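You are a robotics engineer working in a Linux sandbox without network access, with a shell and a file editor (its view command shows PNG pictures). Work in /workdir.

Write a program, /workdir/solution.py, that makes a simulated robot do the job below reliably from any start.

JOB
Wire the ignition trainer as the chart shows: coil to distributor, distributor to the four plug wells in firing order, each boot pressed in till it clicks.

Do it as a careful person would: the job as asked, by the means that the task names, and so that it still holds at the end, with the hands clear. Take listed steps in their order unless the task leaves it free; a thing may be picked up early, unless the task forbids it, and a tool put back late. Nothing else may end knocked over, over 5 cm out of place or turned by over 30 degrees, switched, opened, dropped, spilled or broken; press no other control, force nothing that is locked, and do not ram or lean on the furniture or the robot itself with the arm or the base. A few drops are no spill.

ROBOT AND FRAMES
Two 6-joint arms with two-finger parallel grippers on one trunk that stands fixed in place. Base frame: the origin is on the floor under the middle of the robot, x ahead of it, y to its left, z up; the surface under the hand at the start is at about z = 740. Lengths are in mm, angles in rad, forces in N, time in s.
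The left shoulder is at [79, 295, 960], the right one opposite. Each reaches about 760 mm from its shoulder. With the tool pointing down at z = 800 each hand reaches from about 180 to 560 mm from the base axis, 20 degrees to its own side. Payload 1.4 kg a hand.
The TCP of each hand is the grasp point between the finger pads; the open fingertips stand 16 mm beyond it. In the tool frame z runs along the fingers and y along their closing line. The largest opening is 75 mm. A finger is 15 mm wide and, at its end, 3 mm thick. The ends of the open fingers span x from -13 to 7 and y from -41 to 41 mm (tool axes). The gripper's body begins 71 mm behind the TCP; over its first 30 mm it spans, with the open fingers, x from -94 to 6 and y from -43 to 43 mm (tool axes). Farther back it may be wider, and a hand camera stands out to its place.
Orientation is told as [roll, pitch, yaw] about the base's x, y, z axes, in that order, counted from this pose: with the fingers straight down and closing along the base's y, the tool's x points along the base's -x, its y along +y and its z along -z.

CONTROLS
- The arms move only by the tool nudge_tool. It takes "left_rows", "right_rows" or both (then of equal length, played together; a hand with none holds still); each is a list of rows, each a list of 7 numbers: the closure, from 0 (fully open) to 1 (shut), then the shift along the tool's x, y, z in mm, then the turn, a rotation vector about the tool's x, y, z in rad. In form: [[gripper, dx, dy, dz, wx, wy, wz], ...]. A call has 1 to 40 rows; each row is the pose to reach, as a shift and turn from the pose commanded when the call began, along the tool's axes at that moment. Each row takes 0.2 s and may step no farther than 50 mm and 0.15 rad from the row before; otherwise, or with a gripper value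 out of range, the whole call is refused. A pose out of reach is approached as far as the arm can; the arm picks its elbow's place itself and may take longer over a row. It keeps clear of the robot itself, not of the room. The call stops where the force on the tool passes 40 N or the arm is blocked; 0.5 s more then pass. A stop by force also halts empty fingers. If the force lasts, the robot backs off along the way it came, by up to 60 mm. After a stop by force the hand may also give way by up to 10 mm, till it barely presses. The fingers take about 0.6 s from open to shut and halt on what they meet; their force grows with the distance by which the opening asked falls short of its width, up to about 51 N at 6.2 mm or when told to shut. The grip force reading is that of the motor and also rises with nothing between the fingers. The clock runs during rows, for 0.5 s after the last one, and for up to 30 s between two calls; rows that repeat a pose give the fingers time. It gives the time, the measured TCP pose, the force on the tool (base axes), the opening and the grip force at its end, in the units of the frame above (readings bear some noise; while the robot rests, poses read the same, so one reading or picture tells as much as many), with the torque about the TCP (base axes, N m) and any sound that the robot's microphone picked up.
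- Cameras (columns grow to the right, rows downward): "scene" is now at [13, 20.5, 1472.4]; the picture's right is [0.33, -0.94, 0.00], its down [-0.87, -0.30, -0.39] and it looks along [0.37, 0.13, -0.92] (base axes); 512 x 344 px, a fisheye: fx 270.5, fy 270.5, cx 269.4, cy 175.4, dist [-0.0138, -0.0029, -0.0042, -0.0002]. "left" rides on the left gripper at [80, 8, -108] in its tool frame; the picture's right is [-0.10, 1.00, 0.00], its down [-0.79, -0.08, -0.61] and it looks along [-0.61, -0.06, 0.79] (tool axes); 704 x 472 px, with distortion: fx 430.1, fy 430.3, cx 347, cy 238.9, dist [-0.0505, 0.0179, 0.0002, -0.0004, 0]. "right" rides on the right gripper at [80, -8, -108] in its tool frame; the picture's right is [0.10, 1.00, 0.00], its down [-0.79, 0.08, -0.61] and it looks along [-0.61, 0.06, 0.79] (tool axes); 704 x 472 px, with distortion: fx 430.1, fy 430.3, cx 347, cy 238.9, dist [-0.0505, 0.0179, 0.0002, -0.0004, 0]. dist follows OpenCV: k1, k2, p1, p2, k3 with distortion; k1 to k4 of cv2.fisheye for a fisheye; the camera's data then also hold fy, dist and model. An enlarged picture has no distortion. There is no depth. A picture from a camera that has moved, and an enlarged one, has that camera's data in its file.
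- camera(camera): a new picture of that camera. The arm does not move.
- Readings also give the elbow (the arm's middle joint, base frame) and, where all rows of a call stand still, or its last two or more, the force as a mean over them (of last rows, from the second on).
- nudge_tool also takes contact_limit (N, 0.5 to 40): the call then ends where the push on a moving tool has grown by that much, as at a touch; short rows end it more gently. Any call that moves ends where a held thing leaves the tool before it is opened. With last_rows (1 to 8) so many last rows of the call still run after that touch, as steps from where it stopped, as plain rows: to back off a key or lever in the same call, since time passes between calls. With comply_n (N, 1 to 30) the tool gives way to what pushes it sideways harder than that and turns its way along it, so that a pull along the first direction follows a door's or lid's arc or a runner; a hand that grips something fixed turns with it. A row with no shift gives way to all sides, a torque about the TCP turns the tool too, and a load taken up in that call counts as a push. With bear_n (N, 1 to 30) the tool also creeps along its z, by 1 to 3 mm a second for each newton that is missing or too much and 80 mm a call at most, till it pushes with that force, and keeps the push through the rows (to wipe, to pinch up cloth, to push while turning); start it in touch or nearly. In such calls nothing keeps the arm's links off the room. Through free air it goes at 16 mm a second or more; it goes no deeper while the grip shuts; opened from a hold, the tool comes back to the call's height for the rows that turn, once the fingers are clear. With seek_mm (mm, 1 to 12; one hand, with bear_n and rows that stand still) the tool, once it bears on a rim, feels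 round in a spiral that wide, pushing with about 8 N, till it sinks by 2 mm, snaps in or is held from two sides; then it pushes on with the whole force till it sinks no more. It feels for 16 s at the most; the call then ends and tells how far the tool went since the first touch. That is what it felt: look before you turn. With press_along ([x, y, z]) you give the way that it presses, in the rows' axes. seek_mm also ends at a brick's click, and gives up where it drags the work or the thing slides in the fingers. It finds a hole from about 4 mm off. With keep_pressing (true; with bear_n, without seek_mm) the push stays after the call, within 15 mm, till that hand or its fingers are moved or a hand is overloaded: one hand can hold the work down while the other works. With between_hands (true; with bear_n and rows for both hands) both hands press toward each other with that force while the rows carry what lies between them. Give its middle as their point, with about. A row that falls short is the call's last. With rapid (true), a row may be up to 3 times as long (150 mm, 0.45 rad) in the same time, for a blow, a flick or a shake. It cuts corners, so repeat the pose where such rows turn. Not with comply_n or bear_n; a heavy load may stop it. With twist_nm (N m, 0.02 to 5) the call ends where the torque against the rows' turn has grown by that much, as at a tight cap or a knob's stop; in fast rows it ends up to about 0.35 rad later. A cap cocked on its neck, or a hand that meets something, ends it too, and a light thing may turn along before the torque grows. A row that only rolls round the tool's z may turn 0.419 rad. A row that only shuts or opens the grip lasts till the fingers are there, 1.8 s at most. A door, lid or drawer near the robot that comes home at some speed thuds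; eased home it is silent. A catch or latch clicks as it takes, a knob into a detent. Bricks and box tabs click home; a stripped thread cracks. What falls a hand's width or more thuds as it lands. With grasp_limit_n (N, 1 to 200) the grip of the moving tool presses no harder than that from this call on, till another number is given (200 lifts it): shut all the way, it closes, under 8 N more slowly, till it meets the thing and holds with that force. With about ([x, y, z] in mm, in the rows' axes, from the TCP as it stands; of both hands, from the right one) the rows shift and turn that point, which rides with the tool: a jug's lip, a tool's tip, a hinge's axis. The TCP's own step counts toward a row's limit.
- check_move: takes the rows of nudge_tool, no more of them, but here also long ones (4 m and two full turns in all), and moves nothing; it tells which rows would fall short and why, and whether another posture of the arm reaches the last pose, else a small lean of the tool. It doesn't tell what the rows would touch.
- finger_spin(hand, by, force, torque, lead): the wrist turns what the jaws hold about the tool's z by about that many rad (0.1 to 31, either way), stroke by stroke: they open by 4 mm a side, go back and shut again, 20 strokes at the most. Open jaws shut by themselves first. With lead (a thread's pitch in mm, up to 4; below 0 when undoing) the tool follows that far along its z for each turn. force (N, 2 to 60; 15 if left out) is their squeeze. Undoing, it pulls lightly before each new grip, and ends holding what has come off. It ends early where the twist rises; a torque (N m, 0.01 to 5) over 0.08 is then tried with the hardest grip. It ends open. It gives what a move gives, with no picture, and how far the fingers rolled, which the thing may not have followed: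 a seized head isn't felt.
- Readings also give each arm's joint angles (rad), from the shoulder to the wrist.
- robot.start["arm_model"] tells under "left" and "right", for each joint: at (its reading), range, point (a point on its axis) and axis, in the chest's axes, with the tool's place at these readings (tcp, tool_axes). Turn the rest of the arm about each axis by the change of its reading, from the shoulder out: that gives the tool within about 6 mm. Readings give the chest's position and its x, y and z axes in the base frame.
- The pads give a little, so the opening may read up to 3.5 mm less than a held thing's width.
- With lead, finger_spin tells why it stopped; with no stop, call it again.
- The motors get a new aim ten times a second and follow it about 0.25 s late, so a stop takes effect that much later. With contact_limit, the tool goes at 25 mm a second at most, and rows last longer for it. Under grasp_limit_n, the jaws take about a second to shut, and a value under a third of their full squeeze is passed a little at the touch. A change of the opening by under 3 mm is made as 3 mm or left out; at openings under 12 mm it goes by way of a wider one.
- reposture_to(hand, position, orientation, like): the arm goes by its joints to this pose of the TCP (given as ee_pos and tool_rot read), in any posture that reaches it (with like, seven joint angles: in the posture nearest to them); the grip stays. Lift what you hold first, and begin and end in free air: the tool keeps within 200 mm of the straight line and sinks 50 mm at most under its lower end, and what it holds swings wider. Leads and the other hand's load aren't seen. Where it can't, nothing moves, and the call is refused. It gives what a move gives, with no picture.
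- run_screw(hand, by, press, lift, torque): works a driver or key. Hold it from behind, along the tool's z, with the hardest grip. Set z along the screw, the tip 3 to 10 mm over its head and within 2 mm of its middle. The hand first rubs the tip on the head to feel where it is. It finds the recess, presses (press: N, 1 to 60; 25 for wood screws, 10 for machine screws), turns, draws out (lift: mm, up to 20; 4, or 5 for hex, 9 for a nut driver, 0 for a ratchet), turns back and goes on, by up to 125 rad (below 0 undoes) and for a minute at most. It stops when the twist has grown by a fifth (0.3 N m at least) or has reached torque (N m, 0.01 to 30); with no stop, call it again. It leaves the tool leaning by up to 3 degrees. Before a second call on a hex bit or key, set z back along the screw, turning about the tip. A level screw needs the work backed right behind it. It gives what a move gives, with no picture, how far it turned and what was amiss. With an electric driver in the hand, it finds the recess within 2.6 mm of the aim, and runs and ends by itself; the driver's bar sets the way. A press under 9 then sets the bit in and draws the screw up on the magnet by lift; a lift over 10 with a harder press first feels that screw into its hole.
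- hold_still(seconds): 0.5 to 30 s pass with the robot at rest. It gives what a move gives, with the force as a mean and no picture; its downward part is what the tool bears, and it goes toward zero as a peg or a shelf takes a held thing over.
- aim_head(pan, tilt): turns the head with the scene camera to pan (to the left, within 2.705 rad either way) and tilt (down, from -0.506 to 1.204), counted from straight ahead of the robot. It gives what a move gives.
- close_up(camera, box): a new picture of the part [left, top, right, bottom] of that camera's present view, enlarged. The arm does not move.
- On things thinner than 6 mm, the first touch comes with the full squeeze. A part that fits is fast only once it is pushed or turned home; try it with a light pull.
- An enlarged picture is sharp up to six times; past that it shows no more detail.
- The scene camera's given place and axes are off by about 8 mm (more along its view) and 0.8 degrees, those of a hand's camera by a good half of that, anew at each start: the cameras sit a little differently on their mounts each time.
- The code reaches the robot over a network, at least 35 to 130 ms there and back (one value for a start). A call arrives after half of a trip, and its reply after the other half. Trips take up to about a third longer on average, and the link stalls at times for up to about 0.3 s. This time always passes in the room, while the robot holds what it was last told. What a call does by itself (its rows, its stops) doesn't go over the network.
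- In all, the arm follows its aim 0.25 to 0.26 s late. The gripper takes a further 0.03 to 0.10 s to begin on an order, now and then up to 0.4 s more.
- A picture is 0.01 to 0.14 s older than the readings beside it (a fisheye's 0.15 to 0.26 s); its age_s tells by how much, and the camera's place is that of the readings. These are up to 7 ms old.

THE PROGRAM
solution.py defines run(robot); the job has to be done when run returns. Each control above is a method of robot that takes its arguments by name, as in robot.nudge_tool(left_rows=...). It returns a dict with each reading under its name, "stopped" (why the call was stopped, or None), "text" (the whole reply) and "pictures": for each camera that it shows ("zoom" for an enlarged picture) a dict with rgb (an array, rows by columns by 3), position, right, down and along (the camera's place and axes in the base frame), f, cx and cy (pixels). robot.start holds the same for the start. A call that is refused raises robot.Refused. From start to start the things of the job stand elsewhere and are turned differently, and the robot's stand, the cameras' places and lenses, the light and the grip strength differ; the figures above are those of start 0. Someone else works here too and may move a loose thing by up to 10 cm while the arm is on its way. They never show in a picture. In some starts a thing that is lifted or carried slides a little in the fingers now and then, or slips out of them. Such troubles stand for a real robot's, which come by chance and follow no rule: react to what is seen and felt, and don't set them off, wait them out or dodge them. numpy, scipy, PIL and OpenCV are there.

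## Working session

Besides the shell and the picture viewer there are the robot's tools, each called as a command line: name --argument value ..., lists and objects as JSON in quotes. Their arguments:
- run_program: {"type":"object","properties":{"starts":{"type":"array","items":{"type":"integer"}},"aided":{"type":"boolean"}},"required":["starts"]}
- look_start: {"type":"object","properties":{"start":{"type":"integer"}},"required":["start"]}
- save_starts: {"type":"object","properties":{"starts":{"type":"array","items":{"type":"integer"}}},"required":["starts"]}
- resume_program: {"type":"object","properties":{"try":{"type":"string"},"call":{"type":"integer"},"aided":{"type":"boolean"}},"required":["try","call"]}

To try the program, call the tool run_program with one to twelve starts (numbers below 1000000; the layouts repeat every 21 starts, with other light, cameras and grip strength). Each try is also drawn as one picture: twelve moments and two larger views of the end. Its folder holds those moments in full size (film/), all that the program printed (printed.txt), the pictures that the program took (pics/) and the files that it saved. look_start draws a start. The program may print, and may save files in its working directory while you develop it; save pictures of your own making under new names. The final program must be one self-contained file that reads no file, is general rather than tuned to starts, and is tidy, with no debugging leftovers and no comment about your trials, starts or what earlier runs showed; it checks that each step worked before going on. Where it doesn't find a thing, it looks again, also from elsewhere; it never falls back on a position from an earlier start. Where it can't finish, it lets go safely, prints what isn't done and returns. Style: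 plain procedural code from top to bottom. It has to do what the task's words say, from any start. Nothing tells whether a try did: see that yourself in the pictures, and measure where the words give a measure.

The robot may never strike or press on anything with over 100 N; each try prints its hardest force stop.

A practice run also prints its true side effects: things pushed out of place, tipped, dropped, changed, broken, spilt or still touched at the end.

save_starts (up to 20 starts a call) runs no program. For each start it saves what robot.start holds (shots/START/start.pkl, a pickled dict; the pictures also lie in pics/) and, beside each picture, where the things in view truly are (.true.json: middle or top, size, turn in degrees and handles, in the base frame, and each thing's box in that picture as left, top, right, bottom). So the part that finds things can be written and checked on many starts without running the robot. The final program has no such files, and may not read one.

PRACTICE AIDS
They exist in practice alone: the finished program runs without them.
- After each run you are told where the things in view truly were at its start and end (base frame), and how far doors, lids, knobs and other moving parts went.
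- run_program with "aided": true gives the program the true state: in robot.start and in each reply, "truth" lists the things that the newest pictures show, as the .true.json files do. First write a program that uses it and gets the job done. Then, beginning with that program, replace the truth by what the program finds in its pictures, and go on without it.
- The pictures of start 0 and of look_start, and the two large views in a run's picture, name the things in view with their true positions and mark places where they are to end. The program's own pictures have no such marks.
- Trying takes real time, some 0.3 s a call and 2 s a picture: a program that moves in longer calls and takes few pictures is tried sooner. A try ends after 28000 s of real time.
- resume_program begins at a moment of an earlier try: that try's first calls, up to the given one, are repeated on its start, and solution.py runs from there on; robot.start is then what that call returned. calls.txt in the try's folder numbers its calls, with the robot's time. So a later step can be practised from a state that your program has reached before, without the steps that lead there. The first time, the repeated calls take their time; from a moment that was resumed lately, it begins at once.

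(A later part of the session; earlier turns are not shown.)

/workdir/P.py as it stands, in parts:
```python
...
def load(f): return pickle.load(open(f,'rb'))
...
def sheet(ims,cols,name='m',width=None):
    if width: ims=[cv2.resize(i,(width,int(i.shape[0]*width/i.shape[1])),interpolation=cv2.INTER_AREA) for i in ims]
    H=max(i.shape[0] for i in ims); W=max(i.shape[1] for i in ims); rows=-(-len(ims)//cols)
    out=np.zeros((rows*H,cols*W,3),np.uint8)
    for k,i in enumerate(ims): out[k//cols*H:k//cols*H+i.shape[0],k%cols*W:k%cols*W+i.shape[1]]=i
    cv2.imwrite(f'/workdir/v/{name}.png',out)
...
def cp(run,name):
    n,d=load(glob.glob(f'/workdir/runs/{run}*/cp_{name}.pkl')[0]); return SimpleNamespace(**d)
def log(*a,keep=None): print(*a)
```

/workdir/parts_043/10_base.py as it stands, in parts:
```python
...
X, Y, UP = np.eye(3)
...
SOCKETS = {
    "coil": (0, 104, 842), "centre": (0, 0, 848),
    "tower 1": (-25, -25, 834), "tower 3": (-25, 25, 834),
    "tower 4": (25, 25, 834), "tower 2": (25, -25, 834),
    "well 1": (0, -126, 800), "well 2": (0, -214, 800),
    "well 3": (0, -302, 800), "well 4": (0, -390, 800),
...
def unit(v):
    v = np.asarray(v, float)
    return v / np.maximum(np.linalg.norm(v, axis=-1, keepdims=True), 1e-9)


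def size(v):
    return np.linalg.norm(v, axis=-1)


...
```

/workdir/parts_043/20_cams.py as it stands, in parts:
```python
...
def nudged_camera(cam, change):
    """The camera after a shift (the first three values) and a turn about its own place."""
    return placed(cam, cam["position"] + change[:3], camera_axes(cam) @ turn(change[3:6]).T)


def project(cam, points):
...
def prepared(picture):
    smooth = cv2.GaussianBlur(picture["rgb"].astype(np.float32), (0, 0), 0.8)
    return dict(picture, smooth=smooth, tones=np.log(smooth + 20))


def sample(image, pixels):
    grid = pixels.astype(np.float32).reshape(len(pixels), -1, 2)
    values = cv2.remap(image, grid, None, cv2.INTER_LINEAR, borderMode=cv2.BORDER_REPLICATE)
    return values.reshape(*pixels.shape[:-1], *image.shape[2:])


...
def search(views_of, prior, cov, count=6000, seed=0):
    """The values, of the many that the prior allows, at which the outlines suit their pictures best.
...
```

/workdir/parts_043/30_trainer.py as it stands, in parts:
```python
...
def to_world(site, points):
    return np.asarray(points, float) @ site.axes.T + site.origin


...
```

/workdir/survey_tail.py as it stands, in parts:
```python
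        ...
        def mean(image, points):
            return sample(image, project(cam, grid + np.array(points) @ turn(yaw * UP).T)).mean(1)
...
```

```bash
cd /workdir && cat parts/70_plug* parts/80_job*; cat devlog.py
```

```text
# ---------------------------------------------------------------- plugging in

# For each socket, in the trainer's frame: the azimuth at which the hand fits between the other
# boots, and the place (x, y from the socket) from which it comes in.
WAYS_IN = {"coil": (-0.7, 0, 0), "centre": (0.8, 0, 0),
           "tower 1": (-0.45, -23, 11), "well 1": (0.9, -16, -20),
           "tower 3": (-0.5, -35, 19), "well 3": (0.7, -31, -26),
           "tower 4": (-0.72, -71, 63), "well 4": (0.5, -35, -19),
           "tower 2": (0.95, -100, -68), "well 2": (0.6, -58, -40)}
LOOKS_FARTHER = {"short": 0.0, "long": 2.3}  # than it is, a held boot's tip to the hand camera


def mouth_of(job, socket):
    return to_world(job.site, SOCKETS[socket])


def way_into(job, socket):
    return heading(WAYS_IN[socket][0] + job.site.yaw)


def entry_of(job, socket, near=0.0):
    """From the socket to the place from which it is come at, or to one at least so near to the robot."""
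    x, y = WAYS_IN[socket][1:]
    return job.site.axes @ (min(x - near / 5, -near), y, 0)


def plug_pose(job, hand, socket, up, shift=0.0, lean=0.0):
    """The tool's pose with the held boot upright and its tip so far above the socket, after a shift.

    With a lean, the boot's back is tipped toward the hand."""
    held, way = job.arms[hand].held, way_into(job, socket)
    R = turn(lean * np.cross(way, UP)) @ holding_axes(held, -UP, way)
    return mouth_of(job, socket) + up * UP + shift - R @ held.tip, R


def ready_pose(job, hand, socket):
    """The tool's pose with the held boot upright in front of the trainer, ready for its socket."""
    if hand == "left" and socket == LEADS[PASSED_ON][1]:
        R = holding_axes(job.arms[hand].held, -UP, heading(-1.1))
        return to_world(job.site, (-140, -100, 835)) - R @ job.arms[hand].held.tip, R
    return plug_pose(job, hand, socket, 55, entry_of(job, socket, 110))


def carry(job, poses):
    """Take the hands, with a lead, to these poses together."""
    if not follow(job, {hand: [reach(job, hand, *pose)[0]] for hand, pose in poses.items()}, 20, ease=4):
        raise Trouble("the arms were stopped while carrying a lead")


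def sight(job, hand, doubt=0.0):
    """Measure the hand against the trainer, and the held boot in the hand while the socket cannot hide its tip.

    With a doubt (mm) about the hand's place, both are measured afresh. Tells whether the socket was made out."""
    arm, mouth, afresh = job.arms[hand], mouth_of(job, job.arms[hand].socket), doubt > 0
    arm.cov[10:13, 10:13] += doubt ** 2 * np.eye(3)
    pictures = held_pictures(job, hand, afresh)
    if afresh or held_boot(job, hand).tip[2] > mouth[2] + 2.5:
        measure_held(job, hand, pictures, afresh)
    pictures = [without_boot(job, hand, picture) for picture in pictures]
    cam, errors, cov, fit = learn_from(hand, pictures, lambda eye: trainer_outline(job.site, eye, job.seated, arm.socket),
                                       arm.errors, arm.cov, 4 if afresh else 1)
    before = held_boot(job, hand).tip
    if fit > 0.4:
        if afresh:
            arm.errors, arm.cov = errors, cov
        place, axes = mount(hand, arm.errors)
        tip = cam["position"] + axes @ (arm.held.tip - place) @ camera_axes(cam)
        arm.errors[10:13] += tip - held_boot(job, hand).tip
    edges = trainer_outline(job.site, cam["position"], job.seated, arm.socket)
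    own = support([(placed(pictures[-1], cam["position"], camera_axes(cam)), edges[size(edges[:, 0] - mouth) < 22])], 2)
    log("trainer", fit, own, held_boot(job, hand).tip - before, keep=(placed(pictures[-1], cam["position"], camera_axes(cam)), edges, held_boot(job, hand)))
    return fit > 0.4 and own > 0.45


def tip_slopes(job, hand):
    """How the held boot's tip moves with each joint."""
    p, R, points, axes = chain(hand, posture(job, hand))
    return np.cross(axes, p + R @ job.arms[hand].held.tip - points)


def turn_joints(job, hand, turns, spot):
    """Turn some joints by a little, while the aims of the others stay as they are.

    As long as the held boot's tip is clear above the spot, their slack is followed."""
    arm, before = job.arms[hand], readings(job, hand)
    count = int(np.abs(turns).max() / 0.012) + 1
    rows = before + arm.slack[:, 0] + np.minimum(np.arange(1, count + 4) / count, 1)[:, None] * turns
    rows[:-1] += arm.slack[:, 1] * np.sign(turns)
    rows = np.where(np.abs(turns) < 0.0016, arm.aim, rows)
    if send(job, {hand: rows}) and held_boot(job, hand).tip[2] > spot[2] + 0.7:
        learn_slack(arm, before, rows, readings(job, hand))


def turns_to(job, hand, goal):
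    """The turns of the shoulder and the wrist that bring the held boot's tip to a goal nearby."""
    turns, joints = np.zeros(6), [1, 3, 4]
    turns[joints] = np.linalg.solve(tip_slopes(job, hand)[joints].T, goal - held_boot(job, hand).tip)
    return turns


def move_tip(job, hand, spot, up):
    """With the shoulder alone, bring the held boot's tip to a height over the spot."""
    rise = spot[2] + up - held_boot(job, hand).tip[2]
    turn_joints(job, hand, np.eye(6)[1] * rise / tip_slopes(job, hand)[1, 2], spot)


def aim_tip(job, hand, spot):
    """Turn the wrist till the shoulder alone can lower the tip onto the spot. Tells by how much it was off."""
    misses = []
    for _ in range(5):
        turns = turns_to(job, hand, spot) * (0, 0, 0, 1, 1, 0)
        shift = turns @ tip_slopes(job, hand)
        misses.append(size(shift))
        if held_boot(job, hand).tip[2] + min(shift[2], 0) < spot[2] + 2:
            move_tip(job, hand, spot, 5 - min(shift[2], 0))
        elif misses[-1] > 0.7:
            turn_joints(job, hand, turns, spot)
        else:
            break
    log("aim", np.array(misses))
    return misses[0]


def find_bore(job, hand, socket, spot):
    """Lower the held boot's tip at the spot, step by step where cords drag on the hand. Tells if it sank in."""
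    aim_tip(job, hand, spot)
    for _ in range(2):
        sight(job, hand); where(job, hand, socket, "low")
        if aim_tip(job, hand, spot) < 1.5:
            break
    move_tip(job, hand, spot, -7)
    pushes = 1
    for _ in range(14):
        sight(job, hand); where(job, hand, socket, "down")
        miss = held_boot(job, hand).tip - spot
        if miss[2] < -0.6:
            return size(miss[:2]) < 6
        pushes = pushes + 1 if size(miss[:2]) < 1.1 + 0.15 * miss[2] else 0
        if pushes > 2 and miss[2] < 0.7:
            break
        down = 0.5 if not pushes else 5 if miss[2] > 0.7 else 5 * pushes
        turn_joints(job, hand, turns_to(job, hand, spot + (miss[2] - down) * UP), spot)
    return False


def wind_up(job, hand, socket, up, force, shift=0.0, lean=0.0):
    """Aim the upright boot at a height over its socket's mouth, and for a moment wind the joints
    up so that they push it straight down with this force (or pull it, below zero)."""
    arm = job.arms[hand]
    q = reach(job, hand, *plug_pose(job, hand, socket, up, shift, lean))[0]
    rest = q - misreading(hand, q - misreading(hand, q, arm.errors), arm.errors) + arm.slack[:, 0]
    wound = rest - force * tip_slopes(job, hand)[:, 2] / 1000 / JOINT_STIFFNESS
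    rise = np.linspace(arm.aim, wound, 2 + int(abs(force) / 1.5))[1:]
    fall = np.linspace(wound, rest, 3 + int(rows_between(hand, wound, rest, 32)))
    send(job, {hand: np.vstack([rise, wound, fall])})


def press_home(job, hand, socket, shift):
    """Press the boot whose tip is in the bore till it clicks: harder, and then tipped a little, if it sticks."""
    job.heard.discard("snap")
    for force, lean in ((20, 0), (26, 0), (26, 0.07), (26, -0.07)):
        wind_up(job, hand, socket, -BOOTS[job.arms[hand].held.kind][0], force, shift, lean); where(job, hand, socket, f"F{force}")
        if "snap" in job.heard:
            return True
        miss = held_boot(job, hand).tip - mouth_of(job, socket)
        if size(miss[:2]) > 10 or force > 20 and miss[2] > -4:
            break
        if miss[2] < -4:
            shift = miss * (1, 1, 0)
    return False


def pull_out(job, hand, socket):
    """Draw the held boot out of its socket."""
    for force in (4, 10, 16, 22, 28):
        wind_up(job, hand, socket, 8, -force)
        log("pulled", force, held_boot(job, hand).tip - mouth_of(job, socket))
        if held_boot(job, hand).tip[2] > mouth_of(job, socket)[2]:
            job.seated.discard(socket)
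            return
    raise Trouble(f"the boot does not come out of {socket}")


def plug(job, hand, socket):
    """Find the socket's bore with the held boot's tip, and press the boot in till it clicks."""
    mouth, way = mouth_of(job, socket), way_into(job, socket)
    bias = LOOKS_FARTHER[job.arms[hand].held.kind]
    carry(job, {hand: plug_pose(job, hand, socket, 28, entry_of(job, socket))})
    job.arms[hand].socket = socket
    glide(job, hand, *plug_pose(job, hand, socket, 26))
    if settle(job, hand, *plug_pose(job, hand, socket, 20), 5, 3) > 10:
        raise Trouble(f"the {hand} hand is held back from {socket}")
    sight(job, hand, 4); where(job, hand, socket, "above")
    for attempt, beyond in enumerate(bias + np.array([0, 0, -1.2, 1.2, -2.4, 2.4])):
        for up, doubt in ((9, 1.5 + attempt), (13, 4)):
            glide(job, hand, *plug_pose(job, hand, socket, up, (2 + bias) * way), 10)
            done = sight(job, hand, doubt); where(job, hand, socket, "hover")
            if done:
                break
        settle(job, hand, *plug_pose(job, hand, socket, 6, (1.5 + beyond) * way), 2, 2)
        if not find_bore(job, hand, socket, mouth + beyond * way):
            move_tip(job, hand, mouth, 7)
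        elif press_home(job, hand, socket, beyond * way):
            job.seated.add(socket)
            return
        else:
            pull_out(job, hand, socket)
    raise Trouble(f"a boot does not go into {socket}")


def withdraw(job, hand):
    """Take the hand back from the socket at which it is, the way that it came."""
    arm = job.arms[hand]
    socket, arm.socket = arm.socket, None
    if socket and arm.held:
        glide(job, hand, *plug_pose(job, hand, socket, 28))
        glide(job, hand, *plug_pose(job, hand, socket, 28, entry_of(job, socket)))
    elif socket:
        (p, R), entry = tool_pose(job, hand), entry_of(job, socket, 30)
        for share in (0.33, 0.66, 1):
            done = glide(job, hand, p + share * entry, R, free=False)
            log("back", done, tool_pose(job, hand)[0] - p - share * entry, job.reply[hand + "_contact_force"])
    arm.errors, arm.cov = (part.copy() for part in arm.calibration)


# ---------------------------------------------------------------- the job

def sockets_of(lead):
    return dict(zip(SIDE, LEADS[lead][1:]))


def leads_left(job):
    return [lead for lead in LEADS if not job.seated.issuperset(LEADS[lead][1:])]


def clutter(view, boot):
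    """How much lies over a boot or where the fingers come down beside it, from 0 to about 1."""
    def share(names, alongs, asides):
        along, aside = np.array(list(itertools.product(alongs, asides)), float).T[:, :, None]
        pixels = project(view, grip + along * boot.axis + aside * unit(np.cross(UP, boot.axis)))
        return np.max([sample(view[name], pixels[None]) for name in names], 0).mean()

    grip = boot.tip - GRIP_BACK[boot.kind] * boot.axis
    return (2 * share(("red", "blue", "rubber"), np.arange(-16, 13, 2), (-20, -17, -14, 14, 17, 20))
            + 2 * share(("red", "blue"), np.arange(-10, 26, 2), (-6, 0, 6)))


def pick_up(job, lead, view, boots, to_wire):
    """Take from the table the end of the lead that is surest and lies freest, to wire it or to move it.

    Where no grip will do for wiring, it is taken so that it can be laid down for a better one.
    Gives the hand and the boot."""
    options, fit_slants = [], (GRIP_SLANT, GRIP_SLANT + 0.1, GRIP_SLANT - 0.07)
    for boot, hand, slants in itertools.product([boot for boot in boots if boot.odds[lead] > 0.15],
                                                [hand for hand in SIDE if not job.arms[hand].held],
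                                                (fit_slants, (np.pi / 2,), (-np.pi / 2, -1.3, -1.1))):
        cost, *grip = plan_grip(job, hand, boot, -UP, slants)
        if np.isfinite(cost):
            sound = (to_wire and owner_of(lead, boot, hand) == hand and slants is fit_slants
                     and (lead, hand) != (PASSED_ON, "left"))
            if not sound:
                cost += 7 + (slants[0] < 0) + plan_laying(job, hand, in_fingers(boot, *grip_pose(boot, *grip)), lead)[0]
            if lead in job.lying and len(job.lying[lead].dips):
                cost -= size(boot.tip - job.lying[lead].dips).min() / 60
            # A grip on the table is the truer one, and the towers leave less room than the wells.
            cost += (6 * clutter(view, boot) - 10 * np.log(boot.odds[lead]) - 4 * np.log(boot.merit) + (hand == "right")
                     + 3 * sum(size(place - boot.tip) < 12 for place in job.tried))
            log("option", hand, boot.kind, boot.tip, grip[1], cost, boot.odds[lead], boot.merit, clutter(view, boot))
            options.append((cost, hand, boot, grip, sound))
    if not options:
        look_anew(job)
        raise Trouble(f"no end of {lead} was found within reach")
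    _, hand, boot, grip, sound = min(options, key=lambda option: option[0])
    job.arms[hand].lead, job.arms[hand].sound = lead, sound
    job.tried.append(boot.tip)
    take_lying(job, hand, boot, *grip)
    job.lying.pop(lead, None)
    return hand, boot


def take_first_end(job, lead):
    """Pick the lead up, unless another, which lies on it or near its sockets, has to be laid aside first.

    Of two leads that are twisted together, each hand takes one, at opposite ends."""
    view, boots = survey(job)
    mouths = np.array([mouth_of(job, socket) for socket in LEADS[lead][1:]])
    blocking = [other for other, way in job.lying.items()
                if np.any((way.places[:, 2] > 770) & (size(way.places - mouths[:, None]) < 90))]
    top, *twisted = uppermost(job.lying, (blocking + [lead])[0]) if job.laid < MOST_LAID else [lead]
    hand, first = pick_up(job, top, view, boots, top == lead)
    for other in twisted:
        ends = [boot for boot in boots if boot.odds[other] * first.odds[top] > 0.8 and size(boot.tip - first.tip) > 300]
        try:
            if ends:
                pick_up(job, other, view, ends, other == lead)
        except Trouble:
            job.laid += 1
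            let_go(job, hand)
            raise


def lay_aside(job, hand):
    """Lay down the lead in this hand; if the other hand holds a second one, first draw the two apart."""
    job.laid += 1
    if job.arms[OTHER[hand]].held:
        for each in (OTHER[hand], hand):
            hoist(job, each, [(job.site.origin[0] - 170, SIDE[each] * y, 880) for y in (400, 340, 280)], SIDE[each])
    else:
        park(job, OTHER[hand])
    lay_down(job, hand)


def take_other_end(job, lead, holder):
    """Hold the lead up by one end, and take the end that hangs down with the free hand."""
    hand, place = OTHER[holder], np.array([0.5 * job.site.origin[0] + 85, 0, 870])
    set_fingers(job, hand, 65)
    park(job, hand)
    axis = hoist(job, holder, [place], SIDE[holder])
    if not well_held(job, holder):
        job.arms[holder].sound = False
        raise Trouble(f"the {holder} hand holds its boot badly")
    look_at(job, hand, place + 25 * axis, SIDE[holder] * 1.65, 260)
    kind, colour = boot_for(sockets_of(lead)[hand])
    for wait in (5, 3, 3):
        job.reply = ask(job, job.robot.hold_still, seconds=wait)
        boot = spot_boot(boot_picture(job, hand), new_boot(kind, colour, place + BOOTS[kind][2] * axis, axis), 80)
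        if boot and abs(boot.back[2] - place[2]) < 50:
            break
    else:
        alike = [other for other in leads_left(job) if boot_for(LEADS[other][1])[1] == colour]
        job.arms[holder].lead, job.arms[holder].sound = max(alike, key=LEADS.get), False
        raise Trouble(f"no boot hangs where the free end of {lead} should")
    job.arms[hand].lead, job.arms[hand].sound = lead, True
    take_hanging(job, hand, boot, by_cord=lead == PASSED_ON)
    if lead != PASSED_ON and not well_held(job, hand):
        let_go(job, hand)
        raise Trouble(f"the {hand} hand has taken its boot badly")


def pass_on(job):
    """Let the right hand take the boot that the left one holds by its cord."""
    set_fingers(job, "right", 45)
    carry(job, {"left": ready_pose(job, "left", LEADS[PASSED_ON][1])})
    take_hanging(job, "right", held_boot(job, "left"))
    log(keep=scene_picture(job, mouth_of(job, "well 1") + 60 * UP, 110))
    if opening_of(job, "right") > 11.8 or not well_held(job, "right"):
        let_go(job, "right")
        raise Trouble("the right hand has taken the boot badly from the left one")
    let_go(job, "left")
    park(job, "left")


def wire(job, sockets):
    """Bring the held ends before their sockets, plug in the first of them and let go of it."""
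    poses = {hand: ready_pose(job, hand, socket) for hand, socket in sockets.items()}
    carry(job, poses)
    hand, socket = next(iter(sockets.items()))
    if not well_held(job, hand):
        carry(job, {holder: (p - 40 * X - 50 * UP, R) for holder, (p, R) in poses.items()})
        let_go(job, hand)
        raise Trouble(f"a boot has slid in the {hand} hand")
    checkpoint(job, "front" + socket.replace(" ", ""))
    plug(job, hand, socket)
    job.laid = 0
    log(keep=scene_picture(job, mouth_of(job, "well 1") + 60 * UP, 110))
    let_go(job, hand, 40, 23)
    withdraw(job, hand)


def unplug(job, hand, socket):
    """Take a seated boot out again, to lift the lead whose other end has been lost."""
    (kind, colour), way = boot_for(socket), way_into(job, socket)
    boot = new_boot(kind, colour, mouth_of(job, socket) - BOOTS[kind][0] * UP, -UP)
    p, R = grip_pose(boot, way, HANGING_SLANT)
    set_fingers(job, hand, 26)
    travel(job, hand, p - 40 * R[:, 2] + entry_of(job, socket, 30), R)
    job.arms[hand].socket = socket
    glide(job, hand, p - 40 * R[:, 2], R)
    close_on(job, hand, boot, way, HANGING_SLANT)
    pull_out(job, hand, socket)
    job.arms[hand].lead, job.arms[hand].sound = leads_left(job)[0], True


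def advance(job, lead):
    """Take the next step with this lead, by what the hands hold and what is plugged in."""
    sockets, holders = sockets_of(lead), [hand for hand in SIDE if job.arms[hand].held]
    log("STEP", lead, holders, job.reply["time"])
    for hand in SIDE:
        withdraw(job, hand)
    if sockets["right"] in job.seated:
        if not holders:
            park(job, "left")
            unplug(job, "right", sockets["right"])
        elif lead == PASSED_ON and "left" in holders:
            pass_on(job)
        else:
            wire(job, {holders[0]: sockets["left"]})
    elif not holders:
        checkpoint(job, "begin" + lead[-1] + str(_N[0]))
        take_first_end(job, lead)
    elif unsound := [hand for hand in holders if not job.arms[hand].sound]:
        lay_aside(job, max(unsound, key=lambda hand: job.arms[hand].lead != lead))
    elif len(holders) == 1:
        take_other_end(job, lead, holders[0])
    else:
        wire(job, {hand: sockets[hand] for hand in ("right", "left")})


def prepare(job):
    for hand in SIDE:
        park(job, hand)
    look_anew(job)
    for hand in SIDE:
        calibrate(job, hand)
        park(job, hand)
    checkpoint(job, "cal")


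def wire_all(job):
    setbacks = dict.fromkeys(LEADS, 0)
    while leads_left(job):
        lead = leads_left(job)[0]
        try:
            advance(job, lead)
        except (Trouble, job.robot.Refused) as trouble:
            print(f"Setback with {lead}: {trouble}")
            log("TROUBLE", trouble, keep=scene_picture(job))
            setbacks[lead] += 1
            if setbacks[lead] > PATIENCE:
                raise


def clear_hands(job):
    """Lay down what the hands still hold, and take them out of the way."""
    for hand in SIDE:
        try:
            withdraw(job, hand)
            if job.arms[hand].held:
                p, R = tool_pose(job, hand)
                travel(job, hand, np.array([job.site.origin[0] - 170, p[1], TABLE + 70]), R)
                let_go(job, hand)
        except (Trouble, job.robot.Refused):
            job.arms[hand].held = None
            set_fingers(job, hand, 30)
    for hand in SIDE:
        try:
            park(job, hand)
        except (Trouble, job.robot.Refused) as trouble:
            print(f"The {hand} hand is not parked: {trouble}")


def do_job(job, steps):
    try:
        for step in steps:
            step(job)
    except (Trouble, job.robot.Refused) as trouble:
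        print(f"Giving up: {trouble}")
    clear_hands(job)
    if job.site: log("END", job.reply["time"], job.heard, keep=[scene_picture(job, to_world(job.site, (0, y, 840))) for y in (30, -160, -350)])
    print(f"Not done: {', '.join(leads_left(job))}." if leads_left(job) else "All five leads are plugged in.")


import sys as _sys, pickle as _pickle, time as _time
_sys.path.insert(0,'/workdir')
np.set_printoptions(precision=2,suppress=True,linewidth=200)
_LOG=open('log.txt','w'); _N=[0]; _JOB=[None]
def _strip(o):
    if isinstance(o,dict): return {k:_strip(v) for k,v in o.items() if k not in('smooth','tones')}
    if isinstance(o,(list,tuple)): return [_strip(v) for v in o]
    return o
def log(*a,keep=None):
    tag=''
    if keep is not None:
        tag=f'[k{len(_KEPT)}]'; _pickle.dump(_strip(keep),open(f'k{len(_KEPT)}.pkl','wb')); _KEPT.append(0)
    print(f'{_N[0]:4d}',*[round(float(v),2) if isinstance(v,(float,np.floating)) else v for v in a],tag,file=_LOG,flush=True)
_KEPT=[]
class _Spy:
    def __init__(s,r): s._r=r; s.start=r.start; s.Refused=r.Refused
    def __getattr__(s,n):
        def f(**k):
            _N[0]+=1; r=getattr(s._r,n)(**k)
            if 'left_ee_pos' in r:
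                ex=[l for l in r['text'].split('\n') if not l.startswith(('left_','right_','chest','head','time','left joints allow','right joints allow','stops so far'))]
                if ex or r['stopped']: log('  !',n,r['stopped'],ex)
            return r
        return f
def checkpoint(job,name):
    d={k:v for k,v in vars(job).items() if k not in('robot','head_poses')}; _pickle.dump((_N[0],_strip(d)),open(f'cp_{name}.pkl','wb')); log('CHECKPOINT',name)
def restore(robot,path):
    n,d=_pickle.load(open(path,'rb')); _N[0]=n; j=new_job(robot); d.pop('reply')
    for h in SIDE: d['arms'][h]=SimpleNamespace(**{**vars(j.arms[h]),**vars(d['arms'][h])})
    vars(j).update(d); j.seated=set(j.seated); return j
def run(robot):
    import traceback
    try: main(robot)
    except Exception: log(traceback.format_exc()[-900:]); print('EXCEPTION')
def truth(job,pat='boot',cam='scene'):
    r=job.robot.camera(camera=cam); T=r.get('truth') or []
    T=T.get('things',T) if isinstance(T,dict) else T
    return [t for t in T if pat in t['name']]
def where(job,hand,socket,tag):
    b=held_boot(job,hand); way=way_into(job,socket); d=b.tip-mouth_of(job,socket)
    log(' ',socket,tag,np.array([d@way,d@np.cross(UP,way),d[2]]),'tilt',np.degrees([b.axis@way,b.axis@np.cross(UP,way)]).round(1),'wind',np.round(1000*(job.arms[hand].aim-readings(job,hand))).astype(int),'droop',np.round(1000*job.arms[hand].slack[:,0]).astype(int),round(job.reply['time']))
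```

```bash
cd /workdir && cat lg.sh kv.py kf.py st.py | head -90; grep -n -E "STEP|lay|hoist|TROUBLE|survey|CHECKP|!" runs/043_start7/log.txt | sed -n '20,75p' | cut -c1-260
```

```text
#!/bin/sh
for d in $(ls -d runs/$1*); do echo "== $d"; grep -v "${2:-trainer\| aim\|hanging\|spot\|opening\|carry\| low \| above\|hover\|held [lr][a-z]* 0.[789]}" $d/log.txt | cut -c1-${3:-170}; done
from P import *
import sys
run=glob.glob(f'/workdir/runs/{sys.argv[1]}*')[0]; ims=[]
for k in sys.argv[2:]:
    o=load(f'{run}/k{k}.pkl'); o=o if isinstance(o,(list,tuple)) else [o]
    cams=[c for c in o if isinstance(c,dict)]; rest=[c for c in o if not isinstance(c,dict)]
    for c in cams:
        im=c['rgb'][...,::-1].copy()
        for b in rest:
            if isinstance(b,np.ndarray): overlay(c,b,1,(0,255,255),im)
            elif b is not None: overlay(c,boot_outline(b,c['position']),1,(0,255,0),im)
        ims.append(label(im,k))
n=len(ims); sheet(ims,min(n,3) if n!=4 else 2,width=600 if n>2 else 704)
from P import *
import sys
run=glob.glob(f'/workdir/runs/{sys.argv[1]}*')[0]; ims=[]
for k in sys.argv[2:]:
    ims.append(label(load(f'{run}/k{k}.pkl')['rgb'][...,::-1].copy(),k))
sheet(ims,1)
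import sys,glob,re
for run in sorted(glob.glob(f'/workdir/runs/{sys.argv[1]}*')):
    L=open(run+'/log.txt').read().split('\n'); out={}; ev=[]
    for l in L:
        m=re.match(r' *(\d+) +(coil|centre|tower \d|well \d) (\w+) \[(.*?)\]',l)
        if m:
            s=m.group(2); s=s[:2] if s[0]=='c' else s[0]+s[-1]; t=m.group(3)
            out.setdefault(s,''); 
            if t=='above': out[s]+='|'
            if t=='hover': out[s]+='h'
            if t[0]=='F': out[s]+='F'; last=m.group(4).split(); out[s+'_']=last
        if 'TROUBLE' in l or 'stopped in row' in l or 'out of reach' in l or 'pop' in l or 'thud' in l or 'Traceback' in l or "stays as" in l: ev.append(l[:170])
    print(run.split('/')[-1],' '.join(f"{s}{v}({float(out[s+'_'][0]):.0f})" if s+'_' in out else s+v for s,v in out.items() if s[-1]!='_'))
    for e in ev: print('    ',e)
107: 128 CHECKPOINT begin1128 
108: 134 survey ['l0.9:11.0', 'l0.8:21.0', 'l0.9:31.0', 'l0.9:41.0', 's0.8:31.0', 's0.8:11.0', 's0.8:41.0', 's0.8:21.0'] {'4': 1} [k36]
116: 141 STEP lead 1 ['right'] 270.2 
117: 141 lay 1.51 [-120. -210.  754.] [-0.  1. -0.] [ 0. -1.  0.] [ 0. -0. -1.] 
118: 141 hoist 0.78 [ 399.55  -52.73 1024.4 ] [-0.02  0.29 -0.96] [-0.18  0.42 -0.89] 0.14 
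119: 146 STEP lead 1 [] 289.3 
120: 146 CHECKPOINT begin1146 
121: 152 survey ['l0.8:11.0', 'l0.9:31.0', 'l0.7:21.0', 'l1.0:41.0', 's0.8:11.0', 's0.8:31.0', 's0.8:41.0', 's0.8:21.0'] {'4': 1, '2': 1} [k38]
133: 160 STEP lead 1 ['left'] 316.1 
134: 161 hoist 0.24 [ 347.58  197.9  1057.18] [-0.02 -0.29 -0.96] [ 0.39  0.07 -0.92] 0.26 
149: 179 STEP lead 1 ['left', 'right'] 351.2 
152: 182 CHECKPOINT frontwell1 
183: 221   ! nudge_tool None ['heard: snap'] 
189: 227 STEP lead 1 ['left'] 415.6 
192: 230 CHECKPOINT fronttower1 
210: 251   ! nudge_tool None ['heard: snap'] 
216: 257 STEP lead 3 [] 454.9 
217: 257 CHECKPOINT begin3257 
218: 264 survey ['l0.8:21.0', 'l0.9:31.0', 'l1.0:41.0', 's0.8:31.0', 's0.8:41.0', 's0.8:21.0'] {'4': 1} [k71]
233: 278 STEP lead 3 ['left', 'right'] 502.5 
234: 278 hoist 0.51 [ 331.33  562.44 1298.89] [-0.   -0.03 -1.  ] [ 0.88  0.29 -0.38] 0.32 
235: 280 hoist 1.13 [ 302.31 -561.55 1389.09] [ 0.  0. -1.] [ 0.99 -0.09 -0.06] 0.22 
236: 282 lay 0.03 [-195. -360.  754.] [-0.  1. -0.] [ 0. -1.  0.] [-0.    0.01 -1.  ] 
237: 282 hoist 0.84 [ 342.38  161.77 1346.54] [-0.  0. -1.] [0.96 0.17 0.21] 0.44 
238: 290 STEP lead 3 ['left'] 563.2 
239: 292 hoist 0.75 [ 366.71  158.75 1287.11] [-0.01 -0.03 -1.  ] [ 0.95  0.16 -0.27] 0.39 
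254: 309 STEP lead 3 ['left', 'right'] 601.6 
257: 312 CHECKPOINT frontwell3 
271: 330   ! nudge_tool None ['heard: snap'] 
277: 336 STEP lead 3 ['left'] 641.5 
280: 339 CHECKPOINT fronttower3 
294: 352   ! nudge_tool None ['heard: snap'] 
300: 358 STEP lead 4 [] 671.0 
301: 358 CHECKPOINT begin4358 
302: 365 survey ['l0.7:40.2', 'l0.8:21.0', 's0.8:21.0', 'l0.5:40.1', 'l0.5:40.2', 'l0.4:40.1', 'l0.4:40.1', 'l0.5:40.1', 'l0.4:40.0'] {} [k96]
309: 373 STEP lead 4 ['right'] 704.8 
310: 374 hoist 0.84 [ 368.55 -154.1  1379.09] [-0.  0. -1.] [ 0.98 -0.19  0.02] 0.32 
316: 386 TROUBLE no boot hangs where the free end of lead 4 should [k102]
317: 386 STEP lead 4 ['right'] 739.5 
318: 387 lay 0.03 [-195. -360.  754.] [-0.  1. -0.] [ 0. -1.  0.] [ 0.   -0.44 -0.9 ] 
319: 387 hoist 1.24 [ 372.57   16.75 1320.55] [-0.  0. -1.] [ 1.   -0.03 -0.01] 0.25 
320: 393 STEP lead 4 [] 769.0 
321: 393 CHECKPOINT begin4393 
322: 399 survey ['l0.8:20.9', 'l1.0:40.3', 'l0.4:40.0', 'l0.5:40.2', 's0.9:20.9', 'l0.4:40.0', 'l0.5:40.1', 'l0.5:40.0', 'l0.4:40.0', 'l0.4:40.0', 'l0.4:40.0', 'l0.3:40.0', 'l0.4:40.0', 'l0.3:40.0', 'l0.5:40.2', 'l0.3:40.0', 'l0.3:40.0', 'l0.4:40.0', 'l0.4:40.
329: 406 STEP lead 4 ['right'] 801.6 
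330: 407 hoist 1.11 [ 368.42 -153.6  1379.34] [-0.  0. -1.] [ 0.96 -0.27 -0.03] 0.21 
345: 426 STEP lead 4 ['left', 'right'] 841.3 
348: 430 CHECKPOINT frontwell4 
366: 452   ! nudge_tool None ['heard: snap'] 
372: 458 STEP lead 4 ['left'] 889.4 
375: 461 CHECKPOINT fronttower4 
389: 476   ! nudge_tool None ['heard: snap'] 
395: 482 STEP lead 2 [] 922.5 
396: 482 CHECKPOINT begin2482 
397: 489 survey ['l0.8:21.0', 's0.8:21.0'] {} [k128]
408: 497 STEP lead 2 ['right'] 956.5 
```

```bash
cd /workdir && sed -n 1,200p runs/043_start9/log.txt | grep -n -B12 -A14 "TROUBLE" | cut -c1-230; python kv.py 043_start9 13 14
```

```text
20-  37 option left short [376.62 379.19 749.02] -1.57 10.64 1.0 0.84 0.19 
21-  37 option left short [384.32  41.89 749.  ] 1.07 2.1 1.0 0.8 0.16 
22-  37 option left short [384.32  41.89 749.  ] 1.57 12.57 1.0 0.8 0.16 
23-  37 option left short [384.32  41.89 749.  ] -1.57 10.65 1.0 0.8 0.16 
24-  37 option right short [384.32  41.89 749.  ] 1.57 12.64 1.0 0.8 0.16 
25-  40 lying left 0.98 [-2.79  4.38 -2.26] [-0.02  1.    0.03] [-0.02  1.    0.  ] [k12]
26-  43 at grip [ 0.26  1.08 -5.27] [-0.01 -0.    0.  ] 
27-  44 opening 10.2 56.9 
28-  45 STEP coil lead ['left'] 98.1 
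29-  46 hoist 0.15 [ 346.77  200.82 1005.47] [-0.03 -0.48 -0.88] [ 0.13  0.04 -0.99] 0.27 
30-  49 held left 0.71 [27.4  -0.51 23.81] 76.15 -0.01 0.31 10.2 [k13]
31-  49 grip left 17.05 -1.78 
32:  50 TROUBLE the left hand holds its boot badly [k14]
33-  50 STEP coil lead ['left'] 105.8 
34-  50 lay 0.8 [-105.  270.  754.] [ 0. -1. -0.] [-0.  1.  0.] [-0.    0.24 -0.97] 
35-  50 hoist 0.15 [406.39 287.79 977.12] [-0.03 -0.48 -0.88] [ 0.13 -0.21 -0.97] 0.41 
36-  55 STEP coil lead [] 120.7 
37-  55 CHECKPOINT begind55 
38-  61 survey ['l0.9:11.0', 'l0.9:21.0', 'l0.7:31.0', 'l0.9:41.0', 's0.8:11.0', 's0.8:d1.0', 's0.7:d1.0', 's0.8:21.0', 's0.8:31.0', 's0.8:41.0'] {} [k15]
39-  61 option left short [394.72 436.16 749.02] 1.07 2.89 1.0 0.75 0.25 
40-  61 option left short [394.72 436.16 749.02] 1.57 10.44 1.0 0.75 0.25 
41-  61 option left short [394.72 436.16 749.02] -1.57 11.44 1.0 0.75 0.25 
42-  61 option left short [399.25  98.76 748.99] 1.07 4.2 1.0 0.74 0.32 
43-  61 option left short [399.25  98.76 748.99] 1.57 11.74 1.0 0.74 0.32 
44-  61 option left short [399.25  98.76 748.99] -1.57 12.77 1.0 0.74 0.32 
45-  64 lying left 0.98 [-2.45  4.82 -1.55] [-0.01  1.    0.04] [-0.01  1.    0.  ] [k16]
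46-  66 at grip [ 1.7   2.16 -4.62] [-0.  0.  0.] 
```

View /workdir/v/m.png

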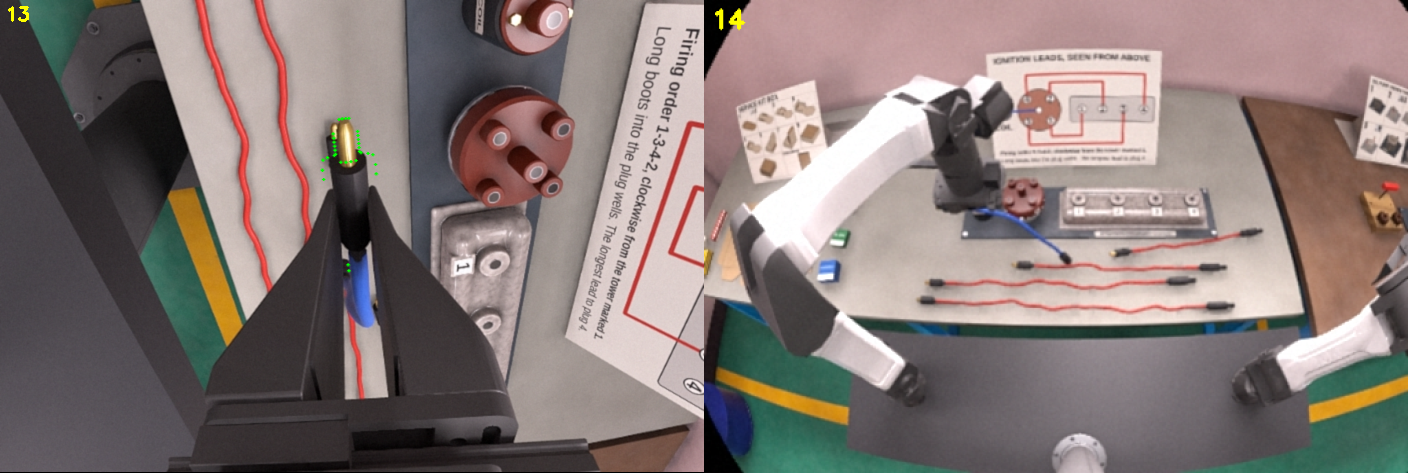

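```bash
cd /workdir && grep -H -E "TROUBLE|pop|thud|slip|leaves" runs/0[34]*/log.txt | cut -c6-190 | sed 's/log.txt//' | tail -50; cat s48.py | head -40; cat P.py
```

```text
030_start0/: 298 TROUBLE the left hand has missed a boot [k27]
032_start0/: 585 TROUBLE a boot does not go into tower 2 [k86]
032_start0/: 750 TROUBLE a boot does not go into tower 2 [k117]
032_start0/: 927 TROUBLE a boot does not go into tower 2 [k149]
032_start0/:1101 TROUBLE a boot does not go into tower 2 [k182]
033_start0/: 425 TROUBLE the right hand has missed a boot [k27]
035_start0/: 567 TROUBLE a boot does not go into tower 2 [k44]
039_start1/: 746 TROUBLE a boot does not go into well 2 [k220]
039_start1/: 842 TROUBLE a boot does not go into well 2 [k239]
039_start1/: 848 TROUBLE the arms were stopped while carrying a lead [k240]
039_start1/: 852 TROUBLE the arms were stopped while carrying a lead [k241]
039_start1/: 856 TROUBLE the arms were stopped while carrying a lead [k242]
039_start1/: 857   ! nudge_tool None ['heard: pop'] 
039_start8/: 178 TROUBLE a boot has slid in the left hand [k52]
039_start8/: 187   ! nudge_tool None ['heard: pop'] 
039_start8/: 194 TROUBLE the right hand holds its boot badly [k54]
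039_start8/: 214   ! nudge_tool None ['heard: thud, thud'] 
039_start8/: 224 TROUBLE no boot hangs where the free end of lead 1 should [k61]
039_start8/: 248   ! nudge_tool None ['heard: thud, thud, thud, thud'] 
039_start8/: 255 TROUBLE no boot hangs where the free end of lead 1 should [k68]
039_start8/: 261   ! nudge_tool None ['heard: thud, thud'] 
039_start8/: 268 TROUBLE no end of lead 1 was found within reach [k70]
040_start1/: 516   ! nudge_tool stopped in row 8 (right hand): the held thing left the tool; the commanded pose is now the measured one ['heard: thud', 'stopped in row 8 (right h
040_start1/: 518 TROUBLE a boot has slipped out of the right hand [k147]
040_start1/: 527   ! nudge_tool None ['heard: pop'] 
040_start1/: 654 TROUBLE a boot does not go into well 2 [k185]
040_start1/: 760 TROUBLE a boot does not go into well 2 [k217]
040_start5/: 549 TROUBLE the left arm was stopped on its way [k160]
040_start5/: 556 TROUBLE a boot has slid in the right hand [k162]
040_start5/: 567 TROUBLE the right hand has missed a boot [k163]
040_start5/: 580 TROUBLE the right hand has missed a boot [k164]
040_start5/: 593 TROUBLE the right hand has missed a boot [k165]
040_start8/: 346 TROUBLE the right hand has taken its boot badly [k94]
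041_start12/: 525 TROUBLE a boot does not go into well 4 [k141]
041_start19/: 376 TROUBLE the right hand has missed a boot [k105]
041_start2/: 229 TROUBLE no boot hangs where the free end of lead 3 should [k65]
041_start2/: 249 TROUBLE no end of lead 4 was found within reach [k68]
041_start2/: 262 TROUBLE a pose is out of the left arm's reach [k71]
041_start2/: 263 TROUBLE a pose is out of the left arm's reach [k72]
041_start2/: 264 TROUBLE a pose is out of the left arm's reach [k73]
041_start7/: 266 TROUBLE a hanging boot was lost from view [k69]
041_start7/: 279 TROUBLE no boot hangs where the free end of lead 3 should [k74]
041_start7/: 281 TROUBLE a pose is out of the left arm's reach [k75]
041_start7/: 282 TROUBLE a pose is out of the left arm's reach [k76]
041_start7/: 283 TROUBLE a pose is out of the left arm's reach [k77]
042_start12/: 719   ! nudge_tool None ['heard: pop'] 
042_start12/: 869   ! nudge_tool None ['heard: pop'] 
042_start12/: 893   ! nudge_tool None ['heard: pop'] 
043_start7/: 386 TROUBLE no boot hangs where the free end of lead 4 should [k102]
043_start9/:  50 TROUBLE the left hand holds its boot badly [k14]
from P import *
import P,time
J=cp('041_start7','cal')
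def fake(J):
    J.reply=dict(J.reply); return J
out=[]
def travel(job,hand,p,R,pace=0):
    q,room=reach(job,hand,p,R); out.append((p.round(),round(float(room),2),round(float(min(room_around(job,hand,q)))))); raise Trouble()
P.travel=travel; P.log=lambda *a,**k:None
for ox,oy in ((445,20),(545,20),(545,275),(445,275)):
    J.site=site_at(np.array([ox,oy,0.]));J.lying={};J.seated=set()
    for lead in ('lead 1','lead 3','lead 4'):
        for hand,kind in (('left','short'),('right','long'),('left','long'),('right','short')):
            arm=J.arms[hand]; arm.lead=lead; ax=np.array([np.sin(1.07),0,np.cos(1.07)]); arm.held=new_boot(kind,'red',np.array([0,0,12])+GRIP_BACK[kind]*ax,ax); J.arms[OTHER[hand]].held=None
            out.clear(); t=time.time()
            try: lay_down(J,hand)
            except Trouble: pass
            try: hoist(J,hand,[(ox-170,SIDE[hand]*y,880) for y in (400,340,280)],SIDE[hand])
            except Trouble: pass
            if lead!='lead 1' or min(o[1] for o in out)<0.1: print(ox,oy,lead,hand,kind,out,round(time.time()-t,1))
"""dev: load all parts into one namespace"""
import glob,pickle
for _f in sorted(glob.glob('/workdir/parts/[0-9]*.py')): exec(compile(open(_f).read(),_f,'exec'))
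np.set_printoptions(precision=2,suppress=True,linewidth=160)
def surveys():
    out={}
    for f in glob.glob('/workdir/runs/*_start*/survey.pkl'): out[int(f.split('start')[1].split('/')[0])]=f
    return dict(sorted(out.items()))
def load(f): return pickle.load(open(f,'rb'))
def overlay(c,E,scale=1,colour=(0,255,0),im=None):
    if im is None: im=cv2.resize(c['rgb'][...,::-1],None,fx=scale,fy=scale,interpolation=cv2.INTER_CUBIC).copy()
    uv,n,ok=drawn(c,E)
    for p in uv[ok]: cv2.circle(im,tuple(np.round(((p+.5)*scale-.5)*16).astype(int)),16,colour,-1,cv2.LINE_AA,4)
    return im
def sheet(ims,cols,name='m',width=None):
    if width: ims=[cv2.resize(i,(width,int(i.shape[0]*width/i.shape[1])),interpolation=cv2.INTER_AREA) for i in ims]
    H=max(i.shape[0] for i in ims); W=max(i.shape[1] for i in ims); rows=-(-len(ims)//cols)
    out=np.zeros((rows*H,cols*W,3),np.uint8)
    for k,i in enumerate(ims): out[k//cols*H:k//cols*H+i.shape[0],k%cols*W:k%cols*W+i.shape[1]]=i
    cv2.imwrite(f'/workdir/v/{name}.png',out)
def label(im,t): cv2.putText(im,str(t),(5,20),0,0.6,(0,255,255),2); return im
def cp(run,name):
    n,d=load(glob.glob(f'/workdir/runs/{run}*/cp_{name}.pkl')[0]); return SimpleNamespace(**d)
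def log(*a,keep=None): print(*a)
```

```bash
cd /workdir && grep -H END runs/043*/log.txt; cat > s50.py <<'E'
from P import *
import re
ims=[]
for run in ('043_start2','043_start10'):
    d=f'/workdir/runs/{run}'
    k=re.search(r'END.*\[k(\d+)\]',open(d+'/log.txt').read()).group(1)
    for kk in (0,k):
        cams=load(f'{d}/k{kk}.pkl')
        ims+=[c['rgb'][...,::-1].copy() for c in cams[:2]]
print(ims[0].shape)
sheet(ims,4,width=400)
E
python s50.py
```

```text
runs/043_start10/log.txt: 539 END 910.1 {'snap'} [k156]
runs/043_start11/log.txt: 534 END 936.4 {'snap'} [k157]
runs/043_start13/log.txt: 642 END 1020.5 {'snap'} [k188]
runs/043_start2/log.txt: 605 END 1151.1 {'snap'} [k158]
runs/043_start7/log.txt: 613 END 1134.9 {'snap'} [k164]
runs/043_start9/log.txt: 558 END 965.4 {'snap'} [k159]
(512, 512, 3)
```

View /workdir/v/m.png

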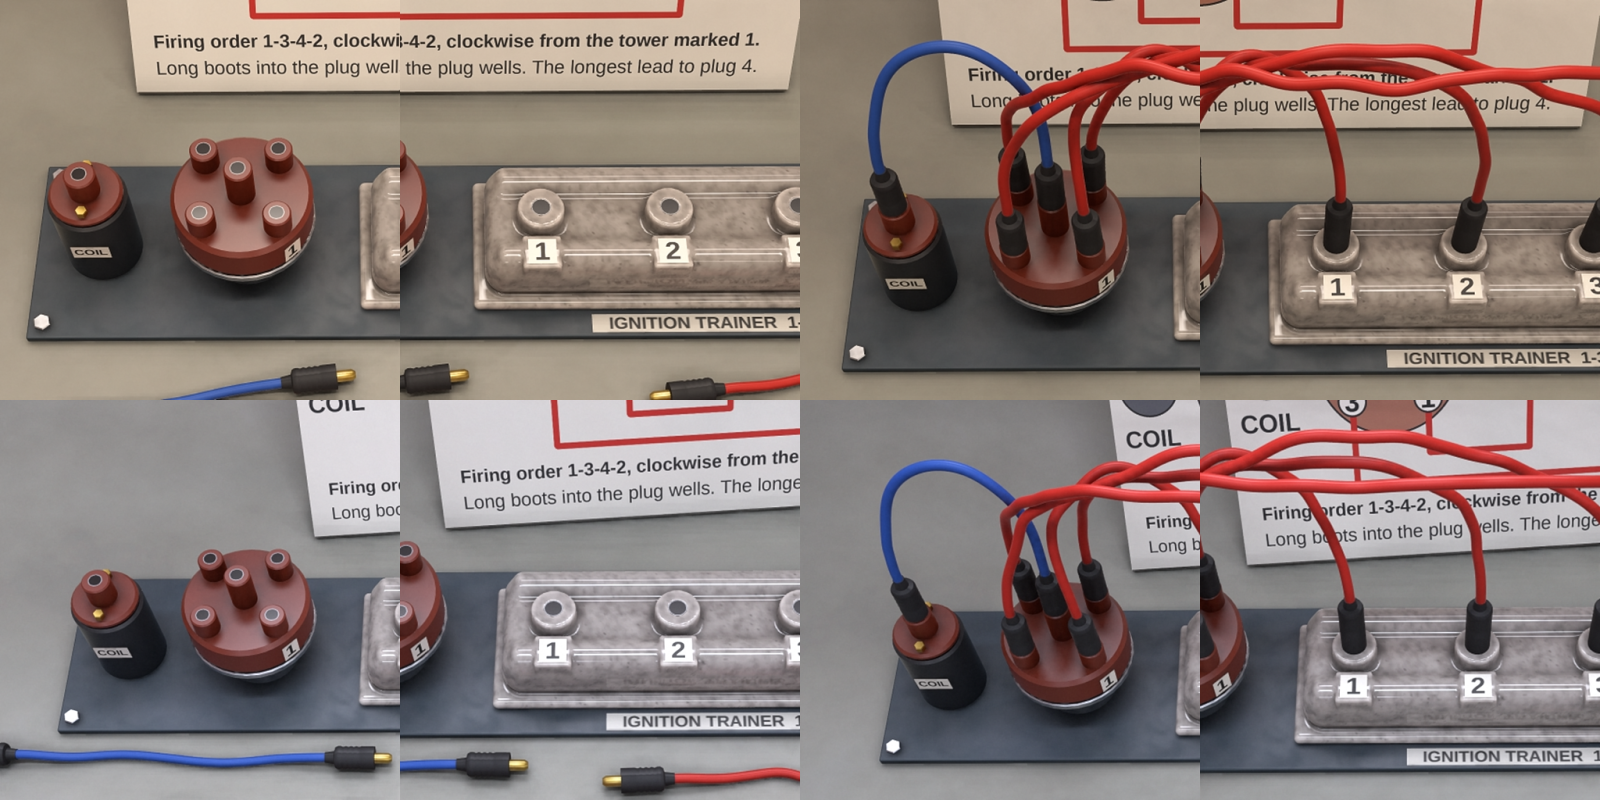

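```bash
cd /workdir && cat > s51.py <<'E'
from P import *
import re
rows={0:[],1:[]}
def share(site,cams,socket):
    m=to_world(site,SOCKETS[socket])
    cam=min(cams,key=lambda c:size(project(c,m)-256))
    side=unit(np.cross(UP,m-cam['position']))
    pts=np.array([m+u*UP+a*side for u in range(2,23,4) for a in (-6,-3,0,3,6)])
    r,g,b=sample(cam['tones'],project(cam,pts)[None])[0].T
    level=np.percentile(cam['tones'].max(2),65)
    rub=(np.abs(r-g)<0.3)&(np.max([r,g,b],0)<level-0.35)
    cord=(r-g>1.0)|(b-r>0.5)
    return rub.mean(),cord.mean()
for d in sorted(glob.glob('/workdir/runs/04[0-3]*')):
    try: J=cp(d.split('/')[-1],'cal')
    except Exception: continue
    t=open(d+'/log.txt').read()
    m=re.search(r'END.*\[k(\d+)\]',t); m0=re.search(r'trainer.*\[k(\d+)\]',t)
    for state,k in ((0,m0),(1,m)):
        if not k: continue
        cams=[prepared(c) for c in load(f'{d}/k{k.group(1)}.pkl')]
        if state==0: cams=[nudged_camera(c,J.scene_error) for c in cams]
        print(d[-12:],state,' '.join('%3.0f/%-2.0f'%tuple(100*np.array(share(J.site,cams,s))) for s in SOCKETS))
E
python s51.py | sort -k2,2 -s
```

```text
s/040_start1 0  10/0   10/0   10/0   13/0   10/0   10/0   20/0   20/0   20/0   20/0 Traceback (most recent call last):
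  File "/workdir/s51.py", line 21, in <module>
    cams=[prepared(c) for c in load(f'{d}/k{k.group(1)}.pkl')]
          ~~~~~~~~^^^
  File "/workdir/parts/20_cams.py", line 52, in prepared
    smooth = cv2.GaussianBlur(picture["rgb"].astype(np.float32), (0, 0), 0.8)
                              ~~~~~~~^^^^^^^
TypeError: string indices must be integers, not 'str'
```

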